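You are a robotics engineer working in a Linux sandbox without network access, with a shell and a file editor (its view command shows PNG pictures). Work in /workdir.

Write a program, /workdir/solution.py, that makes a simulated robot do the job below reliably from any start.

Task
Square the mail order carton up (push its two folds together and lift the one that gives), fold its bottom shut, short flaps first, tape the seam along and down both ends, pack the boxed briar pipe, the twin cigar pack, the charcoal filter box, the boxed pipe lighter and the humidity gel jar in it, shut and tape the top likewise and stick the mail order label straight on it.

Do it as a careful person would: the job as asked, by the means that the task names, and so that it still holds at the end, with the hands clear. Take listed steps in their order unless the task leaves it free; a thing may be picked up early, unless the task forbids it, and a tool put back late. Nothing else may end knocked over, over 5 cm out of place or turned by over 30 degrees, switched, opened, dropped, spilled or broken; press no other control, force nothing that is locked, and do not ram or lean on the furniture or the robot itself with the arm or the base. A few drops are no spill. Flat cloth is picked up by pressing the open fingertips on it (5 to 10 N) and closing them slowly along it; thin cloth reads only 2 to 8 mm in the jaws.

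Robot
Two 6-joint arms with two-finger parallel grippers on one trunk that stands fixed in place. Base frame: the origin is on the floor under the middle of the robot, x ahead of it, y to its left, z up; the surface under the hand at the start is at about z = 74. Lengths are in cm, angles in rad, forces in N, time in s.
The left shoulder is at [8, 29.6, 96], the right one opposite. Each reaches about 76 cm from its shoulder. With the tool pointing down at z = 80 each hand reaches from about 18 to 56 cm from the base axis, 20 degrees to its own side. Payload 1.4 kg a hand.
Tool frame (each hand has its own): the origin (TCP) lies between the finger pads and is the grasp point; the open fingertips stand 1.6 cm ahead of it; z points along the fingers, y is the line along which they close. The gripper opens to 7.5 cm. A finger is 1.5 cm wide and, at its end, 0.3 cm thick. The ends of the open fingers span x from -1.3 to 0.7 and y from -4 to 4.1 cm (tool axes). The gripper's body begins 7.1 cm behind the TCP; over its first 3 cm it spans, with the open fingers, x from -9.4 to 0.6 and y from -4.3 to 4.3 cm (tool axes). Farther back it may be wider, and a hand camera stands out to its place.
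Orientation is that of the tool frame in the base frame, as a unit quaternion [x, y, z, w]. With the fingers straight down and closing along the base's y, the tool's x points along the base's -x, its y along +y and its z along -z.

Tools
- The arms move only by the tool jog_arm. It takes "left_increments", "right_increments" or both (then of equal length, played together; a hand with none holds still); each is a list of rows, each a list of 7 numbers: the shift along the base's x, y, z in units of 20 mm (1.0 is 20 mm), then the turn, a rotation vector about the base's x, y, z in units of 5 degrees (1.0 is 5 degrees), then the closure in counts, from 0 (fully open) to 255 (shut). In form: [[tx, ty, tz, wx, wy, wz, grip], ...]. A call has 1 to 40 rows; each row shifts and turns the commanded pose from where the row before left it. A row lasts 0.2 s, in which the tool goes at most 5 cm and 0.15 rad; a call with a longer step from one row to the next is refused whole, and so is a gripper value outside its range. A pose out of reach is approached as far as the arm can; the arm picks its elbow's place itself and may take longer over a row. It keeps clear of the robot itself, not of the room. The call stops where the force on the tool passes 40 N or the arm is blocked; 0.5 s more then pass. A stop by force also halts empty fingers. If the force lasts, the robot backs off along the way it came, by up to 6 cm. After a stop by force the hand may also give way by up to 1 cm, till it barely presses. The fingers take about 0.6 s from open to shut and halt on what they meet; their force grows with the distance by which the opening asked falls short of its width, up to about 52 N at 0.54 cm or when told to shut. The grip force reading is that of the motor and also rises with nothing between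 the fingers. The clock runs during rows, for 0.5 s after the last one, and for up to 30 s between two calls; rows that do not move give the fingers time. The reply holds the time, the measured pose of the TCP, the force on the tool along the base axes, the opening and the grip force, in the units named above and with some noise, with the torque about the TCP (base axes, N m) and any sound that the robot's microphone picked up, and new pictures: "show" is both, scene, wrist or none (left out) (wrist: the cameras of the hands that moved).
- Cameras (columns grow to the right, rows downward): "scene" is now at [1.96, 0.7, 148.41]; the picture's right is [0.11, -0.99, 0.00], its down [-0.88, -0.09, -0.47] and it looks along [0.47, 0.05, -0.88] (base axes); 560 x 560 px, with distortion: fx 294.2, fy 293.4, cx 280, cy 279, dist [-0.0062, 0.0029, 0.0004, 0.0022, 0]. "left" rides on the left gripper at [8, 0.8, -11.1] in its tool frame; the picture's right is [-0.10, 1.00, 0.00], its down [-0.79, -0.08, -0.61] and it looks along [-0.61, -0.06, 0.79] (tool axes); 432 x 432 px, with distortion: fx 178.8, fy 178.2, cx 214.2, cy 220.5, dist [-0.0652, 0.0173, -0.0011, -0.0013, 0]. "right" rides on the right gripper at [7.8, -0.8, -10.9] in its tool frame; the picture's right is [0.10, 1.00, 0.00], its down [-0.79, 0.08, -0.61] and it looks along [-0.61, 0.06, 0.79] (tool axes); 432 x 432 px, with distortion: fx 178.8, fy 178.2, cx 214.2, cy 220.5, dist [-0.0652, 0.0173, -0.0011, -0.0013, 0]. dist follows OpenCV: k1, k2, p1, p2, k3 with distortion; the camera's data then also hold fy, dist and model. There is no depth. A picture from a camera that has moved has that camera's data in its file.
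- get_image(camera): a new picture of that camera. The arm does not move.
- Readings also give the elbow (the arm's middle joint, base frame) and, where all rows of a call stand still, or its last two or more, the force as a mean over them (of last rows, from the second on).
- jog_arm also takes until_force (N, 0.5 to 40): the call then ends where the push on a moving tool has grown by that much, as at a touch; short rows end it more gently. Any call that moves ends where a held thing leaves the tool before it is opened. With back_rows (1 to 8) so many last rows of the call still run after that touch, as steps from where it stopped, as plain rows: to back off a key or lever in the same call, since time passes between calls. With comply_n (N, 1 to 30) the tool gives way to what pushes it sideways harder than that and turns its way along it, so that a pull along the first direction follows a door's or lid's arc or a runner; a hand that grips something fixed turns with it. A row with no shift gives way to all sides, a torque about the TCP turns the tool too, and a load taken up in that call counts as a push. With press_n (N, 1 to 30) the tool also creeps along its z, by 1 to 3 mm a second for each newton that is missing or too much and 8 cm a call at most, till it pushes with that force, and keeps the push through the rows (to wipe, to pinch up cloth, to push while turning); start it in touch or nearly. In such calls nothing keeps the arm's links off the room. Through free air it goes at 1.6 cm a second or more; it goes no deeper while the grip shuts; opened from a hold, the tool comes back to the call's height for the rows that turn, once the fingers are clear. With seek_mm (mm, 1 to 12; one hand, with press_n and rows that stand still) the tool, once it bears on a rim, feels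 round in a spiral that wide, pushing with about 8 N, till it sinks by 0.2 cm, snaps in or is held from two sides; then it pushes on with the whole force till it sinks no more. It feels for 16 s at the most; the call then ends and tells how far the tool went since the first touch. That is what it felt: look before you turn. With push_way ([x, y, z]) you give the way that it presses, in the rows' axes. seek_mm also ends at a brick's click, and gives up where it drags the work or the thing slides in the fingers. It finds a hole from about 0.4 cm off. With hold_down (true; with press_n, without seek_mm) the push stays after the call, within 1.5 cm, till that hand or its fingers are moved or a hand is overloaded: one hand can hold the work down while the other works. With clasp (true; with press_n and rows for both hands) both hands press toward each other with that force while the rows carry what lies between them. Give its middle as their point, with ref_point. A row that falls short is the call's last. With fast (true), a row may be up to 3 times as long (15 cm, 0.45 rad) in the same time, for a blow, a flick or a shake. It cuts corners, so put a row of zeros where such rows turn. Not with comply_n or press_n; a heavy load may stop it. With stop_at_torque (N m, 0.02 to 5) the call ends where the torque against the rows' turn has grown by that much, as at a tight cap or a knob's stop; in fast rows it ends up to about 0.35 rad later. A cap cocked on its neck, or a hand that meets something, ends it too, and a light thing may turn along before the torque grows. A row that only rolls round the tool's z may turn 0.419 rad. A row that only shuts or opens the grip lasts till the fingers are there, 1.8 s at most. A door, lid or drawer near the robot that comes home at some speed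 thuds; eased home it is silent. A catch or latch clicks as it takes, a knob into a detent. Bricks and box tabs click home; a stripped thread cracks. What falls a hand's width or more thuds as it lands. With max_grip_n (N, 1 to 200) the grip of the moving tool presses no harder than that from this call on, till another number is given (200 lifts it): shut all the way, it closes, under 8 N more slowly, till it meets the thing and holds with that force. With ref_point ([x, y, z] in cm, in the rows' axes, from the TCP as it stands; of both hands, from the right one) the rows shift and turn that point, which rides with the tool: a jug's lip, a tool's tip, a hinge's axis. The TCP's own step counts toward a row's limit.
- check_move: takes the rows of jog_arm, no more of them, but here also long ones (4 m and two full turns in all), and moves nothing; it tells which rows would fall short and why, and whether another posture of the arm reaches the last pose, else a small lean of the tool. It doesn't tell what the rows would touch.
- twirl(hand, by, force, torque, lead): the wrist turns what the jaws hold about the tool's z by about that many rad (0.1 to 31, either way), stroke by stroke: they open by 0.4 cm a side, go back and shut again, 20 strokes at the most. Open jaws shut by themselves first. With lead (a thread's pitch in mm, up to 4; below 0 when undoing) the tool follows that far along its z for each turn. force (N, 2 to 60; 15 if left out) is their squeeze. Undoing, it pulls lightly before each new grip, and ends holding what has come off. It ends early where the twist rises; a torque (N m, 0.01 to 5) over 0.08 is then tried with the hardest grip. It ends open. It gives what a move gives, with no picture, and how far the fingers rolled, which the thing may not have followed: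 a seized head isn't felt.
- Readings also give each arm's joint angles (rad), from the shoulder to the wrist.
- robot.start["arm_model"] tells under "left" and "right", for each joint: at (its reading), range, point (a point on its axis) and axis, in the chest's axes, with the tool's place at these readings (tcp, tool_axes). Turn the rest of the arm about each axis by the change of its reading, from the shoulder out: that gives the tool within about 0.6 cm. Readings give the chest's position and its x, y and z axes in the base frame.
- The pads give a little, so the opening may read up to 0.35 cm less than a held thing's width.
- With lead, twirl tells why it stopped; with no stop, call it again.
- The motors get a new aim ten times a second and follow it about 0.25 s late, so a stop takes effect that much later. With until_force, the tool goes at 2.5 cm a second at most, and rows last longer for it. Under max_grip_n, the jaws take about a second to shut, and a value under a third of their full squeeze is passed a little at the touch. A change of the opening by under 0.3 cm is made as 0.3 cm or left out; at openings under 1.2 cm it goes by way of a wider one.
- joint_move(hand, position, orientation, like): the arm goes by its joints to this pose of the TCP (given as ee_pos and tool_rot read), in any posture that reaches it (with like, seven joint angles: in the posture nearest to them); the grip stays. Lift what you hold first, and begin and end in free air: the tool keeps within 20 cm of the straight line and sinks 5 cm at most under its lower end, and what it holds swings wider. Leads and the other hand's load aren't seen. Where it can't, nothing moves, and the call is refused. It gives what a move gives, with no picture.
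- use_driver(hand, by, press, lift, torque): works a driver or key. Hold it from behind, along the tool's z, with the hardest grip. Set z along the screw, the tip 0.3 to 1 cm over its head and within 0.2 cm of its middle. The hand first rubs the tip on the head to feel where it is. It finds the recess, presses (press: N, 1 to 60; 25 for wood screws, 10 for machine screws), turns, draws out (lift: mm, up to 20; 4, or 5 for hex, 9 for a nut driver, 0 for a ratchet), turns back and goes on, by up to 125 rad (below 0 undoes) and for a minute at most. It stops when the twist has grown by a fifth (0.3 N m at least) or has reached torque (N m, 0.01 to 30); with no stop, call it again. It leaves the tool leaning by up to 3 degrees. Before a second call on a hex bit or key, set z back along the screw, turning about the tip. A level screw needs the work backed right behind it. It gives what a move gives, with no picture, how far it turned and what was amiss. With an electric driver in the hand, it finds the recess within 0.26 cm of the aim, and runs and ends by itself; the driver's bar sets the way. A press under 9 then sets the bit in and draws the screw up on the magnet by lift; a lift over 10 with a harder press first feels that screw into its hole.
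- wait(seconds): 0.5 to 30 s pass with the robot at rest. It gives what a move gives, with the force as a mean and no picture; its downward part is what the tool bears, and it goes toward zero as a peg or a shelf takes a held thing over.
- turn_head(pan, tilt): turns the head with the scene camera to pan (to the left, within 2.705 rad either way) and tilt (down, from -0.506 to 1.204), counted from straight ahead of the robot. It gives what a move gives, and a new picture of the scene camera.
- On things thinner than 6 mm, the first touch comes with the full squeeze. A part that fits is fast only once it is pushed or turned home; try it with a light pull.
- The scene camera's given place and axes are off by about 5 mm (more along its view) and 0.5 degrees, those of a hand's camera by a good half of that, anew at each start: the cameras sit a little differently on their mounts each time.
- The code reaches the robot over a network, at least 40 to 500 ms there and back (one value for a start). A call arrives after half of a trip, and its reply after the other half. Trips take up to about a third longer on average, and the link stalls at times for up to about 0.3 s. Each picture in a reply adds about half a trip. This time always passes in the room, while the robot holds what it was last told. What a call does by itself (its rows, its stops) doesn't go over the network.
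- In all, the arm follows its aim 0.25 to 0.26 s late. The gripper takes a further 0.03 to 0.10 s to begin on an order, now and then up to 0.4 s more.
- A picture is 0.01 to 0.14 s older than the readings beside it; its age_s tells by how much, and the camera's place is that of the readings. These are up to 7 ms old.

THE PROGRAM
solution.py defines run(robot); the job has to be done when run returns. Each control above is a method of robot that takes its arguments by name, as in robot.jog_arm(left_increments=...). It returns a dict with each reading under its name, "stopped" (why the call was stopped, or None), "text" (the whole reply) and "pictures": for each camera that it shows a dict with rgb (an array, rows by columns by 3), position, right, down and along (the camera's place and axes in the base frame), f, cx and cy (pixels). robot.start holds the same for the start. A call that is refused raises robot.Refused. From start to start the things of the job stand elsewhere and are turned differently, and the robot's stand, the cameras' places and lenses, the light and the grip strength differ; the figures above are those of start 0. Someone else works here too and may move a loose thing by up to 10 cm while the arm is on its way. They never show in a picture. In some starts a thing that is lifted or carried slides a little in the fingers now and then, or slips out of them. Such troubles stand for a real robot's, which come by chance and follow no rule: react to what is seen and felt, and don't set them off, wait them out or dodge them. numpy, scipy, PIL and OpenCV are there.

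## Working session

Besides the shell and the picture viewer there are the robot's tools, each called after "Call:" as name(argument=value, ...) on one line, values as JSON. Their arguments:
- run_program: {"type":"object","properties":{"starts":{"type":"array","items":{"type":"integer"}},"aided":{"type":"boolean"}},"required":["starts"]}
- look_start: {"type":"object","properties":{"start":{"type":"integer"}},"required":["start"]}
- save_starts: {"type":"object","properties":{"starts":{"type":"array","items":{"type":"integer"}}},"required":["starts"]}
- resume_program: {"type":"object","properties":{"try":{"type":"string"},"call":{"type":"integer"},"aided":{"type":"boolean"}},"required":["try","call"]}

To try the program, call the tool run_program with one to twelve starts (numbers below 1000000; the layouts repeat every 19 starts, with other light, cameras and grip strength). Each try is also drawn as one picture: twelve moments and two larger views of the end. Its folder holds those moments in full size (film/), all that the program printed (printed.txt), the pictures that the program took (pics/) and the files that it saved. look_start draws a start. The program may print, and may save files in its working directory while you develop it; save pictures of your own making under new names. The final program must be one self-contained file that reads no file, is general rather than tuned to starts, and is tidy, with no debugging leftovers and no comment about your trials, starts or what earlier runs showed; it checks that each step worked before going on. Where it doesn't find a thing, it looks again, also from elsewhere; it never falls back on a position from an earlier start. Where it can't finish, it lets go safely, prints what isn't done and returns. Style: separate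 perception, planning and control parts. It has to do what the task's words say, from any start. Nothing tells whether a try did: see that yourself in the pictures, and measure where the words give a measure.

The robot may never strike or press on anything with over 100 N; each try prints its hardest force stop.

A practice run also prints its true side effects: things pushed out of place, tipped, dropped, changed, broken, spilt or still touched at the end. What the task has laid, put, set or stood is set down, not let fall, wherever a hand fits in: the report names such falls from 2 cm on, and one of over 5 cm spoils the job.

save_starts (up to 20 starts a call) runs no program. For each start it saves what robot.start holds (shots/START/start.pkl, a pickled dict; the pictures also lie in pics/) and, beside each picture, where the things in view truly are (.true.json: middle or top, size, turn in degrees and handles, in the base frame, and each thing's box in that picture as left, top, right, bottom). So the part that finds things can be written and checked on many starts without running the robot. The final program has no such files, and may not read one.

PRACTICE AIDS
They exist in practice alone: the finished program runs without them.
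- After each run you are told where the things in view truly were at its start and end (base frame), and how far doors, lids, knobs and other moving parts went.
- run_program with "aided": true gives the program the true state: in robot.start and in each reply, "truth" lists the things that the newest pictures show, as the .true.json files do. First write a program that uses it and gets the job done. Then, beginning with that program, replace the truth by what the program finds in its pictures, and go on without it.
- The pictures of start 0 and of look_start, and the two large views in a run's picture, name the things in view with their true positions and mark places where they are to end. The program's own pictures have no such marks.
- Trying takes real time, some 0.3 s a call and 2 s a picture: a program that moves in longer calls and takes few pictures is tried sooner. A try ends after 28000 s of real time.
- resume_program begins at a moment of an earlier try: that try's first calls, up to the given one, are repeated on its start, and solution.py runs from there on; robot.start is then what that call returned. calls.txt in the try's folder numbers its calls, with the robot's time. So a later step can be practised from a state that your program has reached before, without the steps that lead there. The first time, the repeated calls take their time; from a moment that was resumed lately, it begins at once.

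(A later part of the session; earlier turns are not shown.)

Call:
run_program(starts=[9,14,7,13,0,11], aided=true)

```text
start 9: the program ran to its end; ended at 414 s after 182 calls; force stops 0; side effects: wc carton back is still touched; wc carton back bottom is still touched; wc gun is still touched; picture: runs/062_start9/film.png
truly, at the start (base frame, cm): mail order carton middle [37.0, 3.4, 74.2], turned -98.0 degrees; boxed briar pipe middle [58.5, 10.2, 75.9], turned -84.0 degrees; mail order carton inside top [32.6, 4.0, 82.8], turned -98.0 degrees; twin cigar pack middle [38.0, 39.1, 75.3], turned -84.0 degrees; charcoal filter box middle [46.7, 32.5, 75.7], turned 101.0 degrees; boxed pipe lighter middle [58.4, 27.5, 75.4], turned 21.0 degrees; humidity gel jar middle [27.9, 29.9, 75.9], turned -30.0 degrees; mail order label middle [48.9, -35.1, 81.5], turned -98.0 degrees; red tape gun middle [32.0, -47.0, 76.9], turned 2.0 degrees; label feeder middle [51.5, -35.4, 77.7], turned -98.0 degrees; mail order carton right wall middle [34.2, -17.4, 74.5], turned to 2.0 degrees (shut 90.0, open 0.0); mail order carton right bottom flap middle [25.2, -16.2, 74.5], turned to -0.0 degrees (shut 90.0, open 0.0); mail order carton back wall middle [34.7, -13.4, 75.2], turned to 178.0 degrees (shut 90.0, open 0.0); mail order carton back bottom flap middle [25.4, -12.1, 75.2], turned to 0.0 degrees (shut 90.0, open 0.0); mail order carton back top flap middle [44.0, -14.7, 75.2], turned to 0.0 degrees (shut 90.0, open 0.0)
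truly, at the end (base frame, cm): mail order carton middle [25.5, -17.7, 87.6], turned -54.0 degrees; boxed briar pipe middle [58.5, 10.2, 75.9], turned -84.0 degrees; mail order carton inside top [32.5, -12.5, 92.1], turned -54.0 degrees; twin cigar pack middle [38.9, 44.4, 75.3], turned -90.0 degrees; charcoal filter box middle [50.9, 38.9, 75.7], turned 120.0 degrees; boxed pipe lighter middle [58.4, 27.5, 75.4], turned 21.0 degrees; humidity gel jar middle [27.9, 29.9, 75.9], turned -30.0 degrees; mail order label middle [48.9, -35.1, 81.5], turned -98.0 degrees; mail order carton back bottom flap middle [36.4, -10.5, 92.7], turned to 90.3 degrees (shut 90.0, open 0.0); mail order carton back wall middle [39.8, -7.9, 87.6], turned to 92.3 degrees (shut 90.0, open 0.0); red tape gun middle [20.7, 2.7, 106.5], turned -53.0 degrees; mail order carton left bottom flap middle [27.5, -6.2, 92.3], turned to 90.0 degrees (shut 90.0, open 0.0); mail order carton right bottom flap middle [37.8, -19.4, 92.3], turned to 90.0 degrees (shut 90.0, open 0.0); mail order carton front bottom flap middle [29.0, -15.1, 92.7], turned to 90.3 degrees (shut 90.0, open 0.0); mail order carton back top flap middle [39.7, -8.0, 78.3], turned to 2.7 degrees (shut 90.0, open 0.0); mail order carton left wall middle [25.1, -2.6, 87.6], turned to 87.7 degrees (shut 90.0, open 0.0)
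truly, parts that move: mail order carton right wall turns from 90 (shut) to 0 (open) degrees: 2 at the start, 2 to 110.5 on the way, 88.2 at the end; mail order carton right bottom flap turns from 90 (shut) to 0 (open) degrees: -0 at the start, -0 to 149.8 on the way, 90 at the end; mail order carton back wall turns from 90 (shut) to 0 (open) degrees: 178 at the start, 69.5 to 178 on the way, 92.3 at the end; mail order carton back bottom flap turns from 90 (shut) to 0 (open) degrees: 0 at the start, -6.2 to 90.3 on the way, 90.3 at the end; mail order carton back top flap turns from 90 (shut) to 0 (open) degrees: 0 at the start, 0 to 4 on the way, 2.7 at the end; mail order carton front bottom flap turns from 90 (shut) to 0 (open) degrees: 0 at the start, -0.5 to 90.3 on the way, 90.3 at the end; mail order carton left bottom flap turns from 90 (shut) to 0 (open) degrees: 0 at the start, 0 to 139.4 on the way, 90 at the end; mail order carton left wall turns from 90 (shut) to 0 (open) degrees: 2 at the start, 2 to 110.5 on the way, 87.7 at the end

start 14: the program ran to its end; ended at 402 s after 161 calls; force stops 0; side effects: wc carton back is still touched; wc carton back bottom is still touched; wc gun is still touched; picture: runs/062_start14/film.png
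truly, at the start (base frame, cm): mail order carton middle [47.5, 2.0, 74.2], turned -93.0 degrees; boxed briar pipe middle [68.4, 19.7, 75.9], turned -28.0 degrees; mail order carton inside top [43.1, 2.2, 82.8], turned -93.0 degrees; twin cigar pack middle [59.0, 34.3, 75.3], turned 73.0 degrees; charcoal filter box middle [49.0, 43.2, 75.7], turned -147.0 degrees; boxed pipe lighter middle [45.7, 21.8, 75.4], turned -101.0 degrees; humidity gel jar middle [34.9, 23.8, 75.9], turned 72.0 degrees; mail order label middle [62.4, -35.5, 81.5], turned -93.0 degrees; mail order carton front bottom flap middle [38.2, 2.5, 74.2], turned to 0.0 degrees (shut 90.0, open 0.0); mail order carton back bottom flap middle [37.2, -14.5, 75.2], turned to 0.0 degrees (shut 90.0, open 0.0); mail order carton left bottom flap middle [38.8, 6.5, 74.9], turned to 0.0 degrees (shut 90.0, open 0.0); mail order carton back wall middle [46.6, -15.0, 75.2], turned to 178.0 degrees (shut 90.0, open 0.0); mail order carton left wall middle [47.8, 6.0, 74.9], turned to 2.0 degrees (shut 90.0, open 0.0); mail order carton front top flap middle [56.9, 1.4, 74.2], turned to 0.0 degrees (shut 90.0, open 0.0); mail order carton back top flap middle [55.9, -15.5, 75.2], turned to 0.0 degrees (shut 90.0, open 0.0); mail order carton left top flap middle [56.7, 5.4, 74.9], turned to 0.0 degrees (shut 90.0, open 0.0)
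truly, at the end (base frame, cm): mail order carton middle [34.9, -12.4, 87.6], turned -52.0 degrees; boxed briar pipe middle [68.4, 19.7, 75.9], turned -28.0 degrees; mail order carton inside top [41.7, -7.1, 92.1], turned -52.0 degrees; twin cigar pack middle [59.0, 34.3, 75.3], turned 73.0 degrees; charcoal filter box middle [49.0, 43.2, 75.7], turned -147.0 degrees; boxed pipe lighter middle [45.0, 29.9, 75.4], turned -150.0 degrees; humidity gel jar middle [34.9, 23.8, 75.9], turned 72.0 degrees; mail order label middle [62.4, -35.5, 81.5], turned -93.0 degrees; mail order carton back bottom flap middle [45.3, -4.6, 92.7], turned to 89.9 degrees (shut 90.0, open 0.0); mail order carton back wall middle [48.7, -1.9, 87.6], turned to 90.8 degrees (shut 90.0, open 0.0); red tape gun middle [29.5, 7.8, 106.6], turned -51.0 degrees; mail order carton left bottom flap middle [36.6, -0.6, 92.3], turned to 90.0 degrees (shut 90.0, open 0.0); mail order carton front bottom flap middle [38.3, -9.8, 92.7], turned to 90.3 degrees (shut 90.0, open 0.0); mail order carton left wall middle [34.0, 2.8, 87.6], turned to 89.2 degrees (shut 90.0, open 0.0); mail order carton back top flap middle [48.5, -2.1, 78.3], turned to 2.8 degrees (shut 90.0, open 0.0); mail order carton left top flap middle [33.9, 2.9, 78.7], turned to -1.2 degrees (shut 90.0, open 0.0)
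truly, parts that move: mail order carton front bottom flap turns from 90 (shut) to 0 (open) degrees: 0 at the start, -0.4 to 90.3 on the way, 90.3 at the end; mail order carton back bottom flap turns from 90 (shut) to 0 (open) degrees: 0 at the start, -6.8 to 90.3 on the way, 89.9 at the end; mail order carton left bottom flap turns from 90 (shut) to 0 (open) degrees: 0 at the start, 0 to 133 on the way, 90 at the end; mail order carton back wall turns from 90 (shut) to 0 (open) degrees: 178 at the start, 68.5 to 178 on the way, 90.8 at the end; mail order carton left wall turns from 90 (shut) to 0 (open) degrees: 2 at the start, 2 to 111.5 on the way, 89.2 at the end; mail order carton front top flap turns from 90 (shut) to 0 (open) degrees: 0 at the start, -0.9 to 2.3 on the way, -0.7 at the end; mail order carton back top flap turns from 90 (shut) to 0 (open) degrees: 0 at the start, -1.7 to 2.9 on the way, 2.8 at the end; mail order carton left top flap turns from 90 (shut) to 0 (open) degrees: 0 at the start, -1.3 to 3.7 on the way, -1.2 at the end

start 7: the program ran to its end; ended at 203 s after 84 calls; force stops 0; side effects: wc carton is still touched; picture: runs/062_start7/film.png
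truly, at the start (base frame, cm): mail order carton middle [43.3, -2.9, 74.2], turned -72.0 degrees; boxed briar pipe middle [60.4, 32.0, 75.9], turned 88.0 degrees; mail order carton inside top [39.0, -4.2, 82.8], turned -72.0 degrees; twin cigar pack middle [49.2, 29.6, 75.3], turned -72.0 degrees; charcoal filter box middle [37.8, 15.9, 75.7], turned -33.0 degrees; boxed pipe lighter middle [60.4, 17.6, 75.4], turned 57.0 degrees; humidity gel jar middle [37.4, 25.6, 75.9], turned 74.0 degrees; mail order label middle [68.3, -33.8, 81.5], turned -103.0 degrees; mail order carton front bottom flap middle [34.4, -5.7, 74.2], turned to 0.0 degrees (shut 90.0, open 0.0); mail order carton left bottom flap middle [33.5, -1.8, 74.9], turned to 0.0 degrees (shut 90.0, open 0.0); mail order carton back bottom flap middle [39.5, -21.9, 75.2], turned to 0.0 degrees (shut 90.0, open 0.0); mail order carton left wall middle [42.1, 1.0, 74.9], turned to 2.0 degrees (shut 90.0, open 0.0); mail order carton back wall middle [48.4, -19.1, 75.2], turned to 178.0 degrees (shut 90.0, open 0.0); mail order carton front top flap middle [52.3, 0.0, 74.2], turned to 0.0 degrees (shut 90.0, open 0.0); mail order carton left top flap middle [50.7, 3.7, 74.9], turned to 0.0 degrees (shut 90.0, open 0.0); mail order carton back top flap middle [57.4, -16.2, 75.2], turned to 0.0 degrees (shut 90.0, open 0.0)
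truly, at the end (base frame, cm): mail order carton middle [47.5, -3.8, 74.2], turned -95.0 degrees; boxed briar pipe middle [39.0, 38.9, 75.9], turned -90.0 degrees; mail order carton inside top [43.0, -3.4, 82.8], turned -95.0 degrees; twin cigar pack middle [49.2, 29.6, 75.3], turned -72.0 degrees; charcoal filter box middle [29.7, 21.2, 75.7], turned -91.0 degrees; boxed pipe lighter middle [30.1, 32.9, 75.4], turned -90.0 degrees; humidity gel jar middle [37.4, 25.6, 75.9], turned 74.0 degrees; mail order label middle [68.3, -33.8, 81.5], turned -103.0 degrees; mail order carton left wall middle [47.8, 0.2, 74.9], turned to 2.0 degrees (shut 90.0, open 0.0); mail order carton right wall middle [45.7, -24.7, 74.5], turned to 2.0 degrees (shut 90.0, open 0.0); mail order carton left bottom flap middle [38.8, 1.0, 74.9], turned to 0.0 degrees (shut 90.0, open 0.0); mail order carton left top flap middle [56.8, -0.5, 74.9], turned to 0.0 degrees (shut 90.0, open 0.0); mail order carton right bottom flap middle [36.7, -24.0, 74.5], turned to -0.0 degrees (shut 90.0, open 0.0); mail order carton back wall middle [46.0, -20.7, 75.2], turned to 178.0 degrees (shut 90.0, open 0.0); mail order carton back bottom flap middle [36.7, -19.9, 75.2], turned to 0.0 degrees (shut 90.0, open 0.0); mail order carton front bottom flap middle [38.1, -3.0, 74.2], turned to 0.1 degrees (shut 90.0, open 0.0)
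truly, parts that move: mail order carton front bottom flap turns from 90 (shut) to 0 (open) degrees: 0 at the start, 0 to 0.1 on the way, 0.1 at the end; mail order carton left bottom flap turns from 90 (shut) to 0 (open) degrees: 0 at the start, 0 to 0 on the way, 0 at the end; mail order carton back bottom flap turns from 90 (shut) to 0 (open) degrees: 0 at the start, 0 to 0 on the way, 0 at the end; mail order carton left wall turns from 90 (shut) to 0 (open) degrees: 2 at the start, 2 to 2 on the way, 2 at the end; mail order carton back wall turns from 90 (shut) to 0 (open) degrees: 178 at the start, 178 to 178 on the way, 178 at the end; mail order carton front top flap turns from 90 (shut) to 0 (open) degrees: 0 at the start, 0 to 0 on the way, 0 at the end; mail order carton left top flap turns from 90 (shut) to 0 (open) degrees: 0 at the start, 0 to 0 on the way, 0 at the end; mail order carton back top flap turns from 90 (shut) to 0 (open) degrees: 0 at the start, 0 to 0 on the way, 0 at the end

start 13: the program ran to its end; ended at 328 s after 144 calls; force stops 0; side effects: wc carton back bottom is still touched; wc gun is still touched; picture: runs/062_start13/film.png
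truly, at the start (base frame, cm): mail order carton middle [42.6, 4.1, 74.2], turned -101.0 degrees; boxed briar pipe middle [51.7, 35.2, 75.9], turned -85.0 degrees; mail order carton inside top [38.3, 5.0, 82.8], turned -101.0 degrees; twin cigar pack middle [43.8, 31.0, 75.3], turned -93.0 degrees; charcoal filter box middle [35.2, 28.3, 75.7], turned -115.0 degrees; boxed pipe lighter middle [30.2, 41.8, 75.4], turned 45.0 degrees; humidity gel jar middle [25.6, 32.8, 75.9], turned -81.0 degrees; mail order label middle [68.4, -28.1, 81.5], turned -104.0 degrees; mail order carton back bottom flap middle [30.1, -10.7, 75.2], turned to 0.0 degrees (shut 90.0, open 0.0); mail order carton back wall middle [39.3, -12.5, 75.2], turned to 178.0 degrees (shut 90.0, open 0.0); mail order carton front bottom flap middle [33.4, 6.0, 74.2], turned to 0.0 degrees (shut 90.0, open 0.0); mail order carton left bottom flap middle [34.6, 9.8, 74.9], turned to 0.0 degrees (shut 90.0, open 0.0); mail order carton left wall middle [43.4, 8.0, 74.9], turned to 2.0 degrees (shut 90.0, open 0.0); mail order carton back top flap middle [48.4, -14.4, 75.2], turned to 0.0 degrees (shut 90.0, open 0.0); mail order carton front top flap middle [51.8, 2.2, 74.2], turned to 0.0 degrees (shut 90.0, open 0.0); mail order carton left top flap middle [52.3, 6.2, 74.9], turned to 0.0 degrees (shut 90.0, open 0.0)
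truly, at the end (base frame, cm): mail order carton middle [31.9, -14.7, 87.6], turned -41.0 degrees; boxed briar pipe middle [53.6, 39.0, 75.9], turned -91.0 degrees; mail order carton inside top [37.6, -8.1, 92.1], turned -41.0 degrees; twin cigar pack middle [43.8, 31.0, 75.3], turned -93.0 degrees; charcoal filter box middle [35.2, 28.3, 75.7], turned -115.0 degrees; boxed pipe lighter middle [30.2, 41.8, 75.4], turned 45.0 degrees; humidity gel jar middle [25.6, 32.8, 75.9], turned -81.0 degrees; mail order label middle [68.4, -28.1, 81.5], turned -104.0 degrees; mail order carton back bottom flap middle [41.0, -5.3, 92.7], turned to 90.3 degrees (shut 90.0, open 0.0); mail order carton back wall middle [43.8, -2.0, 87.6], turned to 92.3 degrees (shut 90.0, open 0.0); red tape gun middle [21.5, 6.3, 106.1], turned -42.0 degrees; mail order carton left bottom flap middle [31.5, -2.9, 92.3], turned to 90.0 degrees (shut 90.0, open 0.0); mail order carton front bottom flap middle [34.7, -11.4, 92.7], turned to 90.3 degrees (shut 90.0, open 0.0); mail order carton right bottom flap middle [44.3, -13.7, 92.3], turned to 90.0 degrees (shut 90.0, open 0.0); mail order carton left wall middle [28.3, 0.0, 87.6], turned to 87.7 degrees (shut 90.0, open 0.0); mail order carton back top flap middle [43.6, -2.3, 78.3], turned to 4.6 degrees (shut 90.0, open 0.0)
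truly, parts that move: mail order carton back bottom flap turns from 90 (shut) to 0 (open) degrees: 0 at the start, -6.3 to 90.3 on the way, 90.3 at the end; mail order carton back wall turns from 90 (shut) to 0 (open) degrees: 178 at the start, 66.4 to 178 on the way, 92.3 at the end; mail order carton front bottom flap turns from 90 (shut) to 0 (open) degrees: 0 at the start, 0 to 90.3 on the way, 90.3 at the end; mail order carton left bottom flap turns from 90 (shut) to 0 (open) degrees: 0 at the start, 0 to 134.5 on the way, 90 at the end; mail order carton left wall turns from 90 (shut) to 0 (open) degrees: 2 at the start, 2 to 113.6 on the way, 87.7 at the end; mail order carton back top flap turns from 90 (shut) to 0 (open) degrees: 0 at the start, -0.9 to 4.7 on the way, 4.6 at the end; mail order carton front top flap turns from 90 (shut) to 0 (open) degrees: 0 at the start, -3.4 to 1.9 on the way, -3.4 at the end; mail order carton left top flap turns from 90 (shut) to 0 (open) degrees: 0 at the start, -1.3 to 3.4 on the way, -1.3 at the end

start 0: the program ran to its end; ended at 825 s after 355 calls; force stops 0; side effects: none; picture: runs/062_start0/film.png
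truly, at the start (base frame, cm): mail order carton middle [42.8, -0.1, 74.2], turned -88.0 degrees; boxed briar pipe middle [44.4, 19.7, 75.9], turned -165.0 degrees; mail order carton inside top [38.4, -0.3, 82.8], turned -88.0 degrees; twin cigar pack middle [31.8, 36.4, 75.3], turned -160.0 degrees; charcoal filter box middle [23.6, 16.2, 75.7], turned -39.0 degrees; boxed pipe lighter middle [40.1, 27.8, 75.4], turned -156.0 degrees; humidity gel jar middle [32.1, 24.3, 75.9], turned -75.0 degrees; mail order label middle [65.2, -36.1, 81.5], turned -83.0 degrees; mail order carton back bottom flap middle [33.9, -17.4, 75.2], turned to 0.0 degrees (shut 90.0, open 0.0); mail order carton front bottom flap middle [33.4, -0.4, 74.2], turned to 0.0 degrees (shut 90.0, open 0.0); mail order carton left bottom flap middle [33.7, 3.6, 74.9], turned to 0.0 degrees (shut 90.0, open 0.0); mail order carton left wall middle [42.7, 3.9, 74.9], turned to 2.0 degrees (shut 90.0, open 0.0); mail order carton back wall middle [43.3, -17.1, 75.2], turned to 178.0 degrees (shut 90.0, open 0.0); mail order carton left top flap middle [51.7, 4.1, 74.9], turned to 0.0 degrees (shut 90.0, open 0.0); mail order carton back top flap middle [52.7, -16.9, 75.2], turned to 0.0 degrees (shut 90.0, open 0.0); mail order carton front top flap middle [52.2, 0.1, 74.2], turned to 0.0 degrees (shut 90.0, open 0.0)
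truly, at the end (base frame, cm): mail order carton middle [49.8, -8.4, 79.2], turned -48.0 degrees; charcoal filter box middle [46.4, -13.7, 79.0], turned 130.0 degrees; boxed pipe lighter middle [42.2, -17.7, 79.8], turned 132.0 degrees; humidity gel jar middle [50.8, -18.9, 79.3], turned -155.0 degrees; mail order label middle [65.2, -36.1, 81.5], turned -83.0 degrees; mail order carton left top flap middle [38.0, -8.1, 84.0], turned to 88.7 degrees (shut 90.0, open 0.0); mail order carton left wall middle [35.0, -4.9, 79.2], turned to 88.0 degrees (shut 90.0, open 0.0); mail order carton back top flap middle [39.3, -18.5, 87.6], turned to 40.2 degrees (shut 90.0, open 0.0); mail order carton front top flap middle [47.5, -10.5, 87.4], turned to 45.1 degrees (shut 90.0, open 0.0); mail order carton back wall middle [37.2, -20.4, 79.2], turned to 92.0 degrees (shut 90.0, open 0.0); mail order carton front bottom flap middle [46.6, -11.3, 74.2], turned to 90.0 degrees (shut 90.0, open 0.0); mail order carton right top flap middle [48.9, -20.8, 84.0], turned to 88.5 degrees (shut 90.0, open 0.0); mail order carton right bottom flap middle [48.9, -20.7, 74.5], turned to 89.7 degrees (shut 90.0, open 0.0); carton leaflet middle [69.0, 9.0, 87.3], turned -92.0 degrees; red tape gun middle [43.9, -56.2, 76.9], turned 22.0 degrees
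truly, parts that move: mail order carton back bottom flap turns from 90 (shut) to 0 (open) degrees: 0 at the start, -5.5 to 90 on the way, 90 at the end; mail order carton front bottom flap turns from 90 (shut) to 0 (open) degrees: 0 at the start, -1.2 to 90.3 on the way, 90 at the end; mail order carton left bottom flap turns from 90 (shut) to 0 (open) degrees: 0 at the start, 0 to 139.7 on the way, 89.7 at the end; mail order carton left wall turns from 90 (shut) to 0 (open) degrees: 2 at the start, 2 to 111.3 on the way, 88 at the end; mail order carton back wall turns from 90 (shut) to 0 (open) degrees: 178 at the start, 68.7 to 178 on the way, 92 at the end; mail order carton left top flap turns from 90 (shut) to 0 (open) degrees: 0 at the start, -1.5 to 122.3 on the way, 88.7 at the end; mail order carton back top flap turns from 90 (shut) to 0 (open) degrees: 0 at the start, -1.1 to 78 on the way, 40.2 at the end; mail order carton front top flap turns from 90 (shut) to 0 (open) degrees: 0 at the start, -2.7 to 88.6 on the way, 45.1 at the end

start 11: the program ran to its end; ended at 267 s after 128 calls; force stops 0; side effects: wc carton front bottom is still touched; picture: runs/062_start11/film.png
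truly, at the start (base frame, cm): mail order carton middle [31.1, 4.1, 74.2], turned -59.0 degrees; boxed briar pipe middle [51.5, 30.1, 75.9], turned 31.0 degrees; mail order carton inside top [27.3, 1.9, 82.8], turned -59.0 degrees; twin cigar pack middle [46.7, 47.7, 75.3], turned 126.0 degrees; charcoal filter box middle [54.7, 14.5, 75.7], turned -146.0 degrees; boxed pipe lighter middle [25.2, 37.6, 75.4], turned 78.0 degrees; humidity gel jar middle [27.8, 26.1, 75.9], turned -18.0 degrees; mail order label middle [60.1, -30.4, 81.5], turned -112.0 degrees; mail order carton front bottom flap middle [23.0, -0.7, 74.2], turned to 0.0 degrees (shut 90.0, open 0.0); mail order carton left bottom flap middle [21.3, 3.0, 74.9], turned to 0.0 degrees (shut 90.0, open 0.0); mail order carton back bottom flap middle [31.7, -15.3, 75.2], turned to 0.0 degrees (shut 90.0, open 0.0); mail order carton left wall middle [29.1, 7.6, 74.9], turned to 2.0 degrees (shut 90.0, open 0.0); mail order carton back wall middle [39.8, -10.5, 75.2], turned to 178.0 degrees (shut 90.0, open 0.0); mail order carton front top flap middle [39.2, 8.9, 74.2], turned to 0.0 degrees (shut 90.0, open 0.0); mail order carton left top flap middle [36.8, 12.2, 74.9], turned to 0.0 degrees (shut 90.0, open 0.0); mail order carton back top flap middle [47.9, -5.7, 75.2], turned to 0.0 degrees (shut 90.0, open 0.0)
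truly, at the end (base frame, cm): mail order carton middle [22.9, -9.6, 87.6], turned -75.0 degrees; boxed briar pipe middle [53.7, 29.6, 75.9], turned -91.0 degrees; mail order carton inside top [31.3, -7.4, 92.1], turned -75.0 degrees; twin cigar pack middle [46.7, 47.7, 75.3], turned 126.0 degrees; charcoal filter box middle [57.0, 14.6, 75.7], turned -149.0 degrees; boxed pipe lighter middle [25.2, 37.6, 75.4], turned 78.0 degrees; humidity gel jar middle [36.3, 38.8, 75.9], turned -15.0 degrees; mail order label middle [60.1, -30.4, 81.5], turned -112.0 degrees; mail order carton left bottom flap middle [29.1, 0.4, 92.4], turned to 89.3 degrees (shut 90.0, open 0.0); mail order carton back bottom flap middle [37.6, -6.3, 96.3], turned to 32.7 degrees (shut 90.0, open 0.0); mail order carton left wall middle [28.1, 4.6, 87.6], turned to 87.7 degrees (shut 90.0, open 0.0); mail order carton front bottom flap middle [26.9, -8.5, 94.0], turned to 73.1 degrees (shut 90.0, open 0.0); mail order carton right bottom flap middle [33.7, -15.7, 92.4], turned to 88.8 degrees (shut 90.0, open 0.0); mail order carton back wall middle [39.8, -5.7, 87.6], turned to 92.3 degrees (shut 90.0, open 0.0); mail order carton left top flap middle [28.1, 4.7, 78.7], turned to -1.3 degrees (shut 90.0, open 0.0); mail order carton right wall middle [34.7, -19.9, 87.6], turned to 87.7 degrees (shut 90.0, open 0.0)
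truly, parts that move: mail order carton front bottom flap turns from 90 (shut) to 0 (open) degrees: 0 at the start, -1.2 to 73.1 on the way, 73.1 at the end; mail order carton left bottom flap turns from 90 (shut) to 0 (open) degrees: 0 at the start, 0 to 129.5 on the way, 89.3 at the end; mail order carton back bottom flap turns from 90 (shut) to 0 (open) degrees: 0 at the start, -5 to 59.4 on the way, 32.7 at the end; mail order carton left wall turns from 90 (shut) to 0 (open) degrees: 2 at the start, 2 to 113.7 on the way, 87.7 at the end; mail order carton back wall turns from 90 (shut) to 0 (open) degrees: 178 at the start, 66.3 to 178 on the way, 92.3 at the end; mail order carton front top flap turns from 90 (shut) to 0 (open) degrees: 0 at the start, 0 to 1.5 on the way, 0.7 at the end; mail order carton left top flap turns from 90 (shut) to 0 (open) degrees: 0 at the start, -1.4 to 2.3 on the way, -1.3 at the end; mail order carton back top flap turns from 90 (shut) to 0 (open) degrees: 0 at the start, -1.4 to 0.8 on the way, 0.5 at the end
```

```bash
cd /workdir; cat > end.sh <<'E'
#!/bin/bash
r=${1:-$(ls /workdir/runs | sort -V | tail -1 | cut -d_ -f1)}
for d in $(ls -d /workdir/runs/${r}_start* | sort -V); do echo "## $(basename $d) $(grep ===== $d/out.txt | tail -1) | $(grep square_up $d/out.txt | grep -oE ' W[0-9]+' | tail -2 | tr -d '\n')"; grep -E 'END|PRINT' $d/out.txt | cut -c1-130; done
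E
chmod +x end.sh; ./end.sh
```

```text
## 062_start0 299 ===== 11 fold the top shut |  W111 W46
354 END TROUBLE a pose was out of reach
## 062_start7 69 ===== 2 square the carton up | 
83 END TROUBLE the folds did not give
## 062_start9 139 ===== 4 tape the bottom |  W110 W45
181 END TROUBLE a pose was out of reach
## 062_start11 68 ===== 3 fold the bottom shut |  W114 W48
127 END TROUBLE a flap did not fold
## 062_start13 117 ===== 4 tape the bottom |  W114 W48
143 END TROUBLE a pose was out of reach
## 062_start14 118 ===== 4 tape the bottom |  W112 W46
160 END TROUBLE a pose was out of reach
```

```bash
cd /workdir && ls && wc -l src/*.py
```

```text
__pycache__
calq.pkl
cam.py
dev.py
devrun.py
dry.py
dv.py
e.py
ed.py
end.sh
fitgun.py
fitk.py
from.sh
hand.py
idf.py
idf2.py
idf3.py
kin.py
kv.py
lay.py
lib.py
m.py
mk.sh
mont.py
o.sh
ov.py
pics
pr.sh
rd.py
runs
s10.py
s11.py
s12.py
s13.py
s14.py
s2.py
s3.py
s4.py
s5.py
s6.py
s7.py
s8.py
s9.py
scenes.pkl
search1.py
shots
solution.py
src
start0
t1.py
t2.py
tcal.py
tcost.py
tdraw.py
tdry.py
tfind.py
tlay.py
tp.py
tplan.py
tq.py
twhy.py
v
worlds.pkl
wr.pkl
wr.py
   149 src/10_geometry.py
   158 src/15_arm.py
   233 src/20_vision.py
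   175 src/25_things.py
    76 src/30_calibration.py
   133 src/35_world.py
   170 src/40_planning.py
   287 src/45_gestures.py
   172 src/50_layout.py
   197 src/60_control.py
   173 src/70_skills.py
   288 src/80_job.py
  2211 total
```

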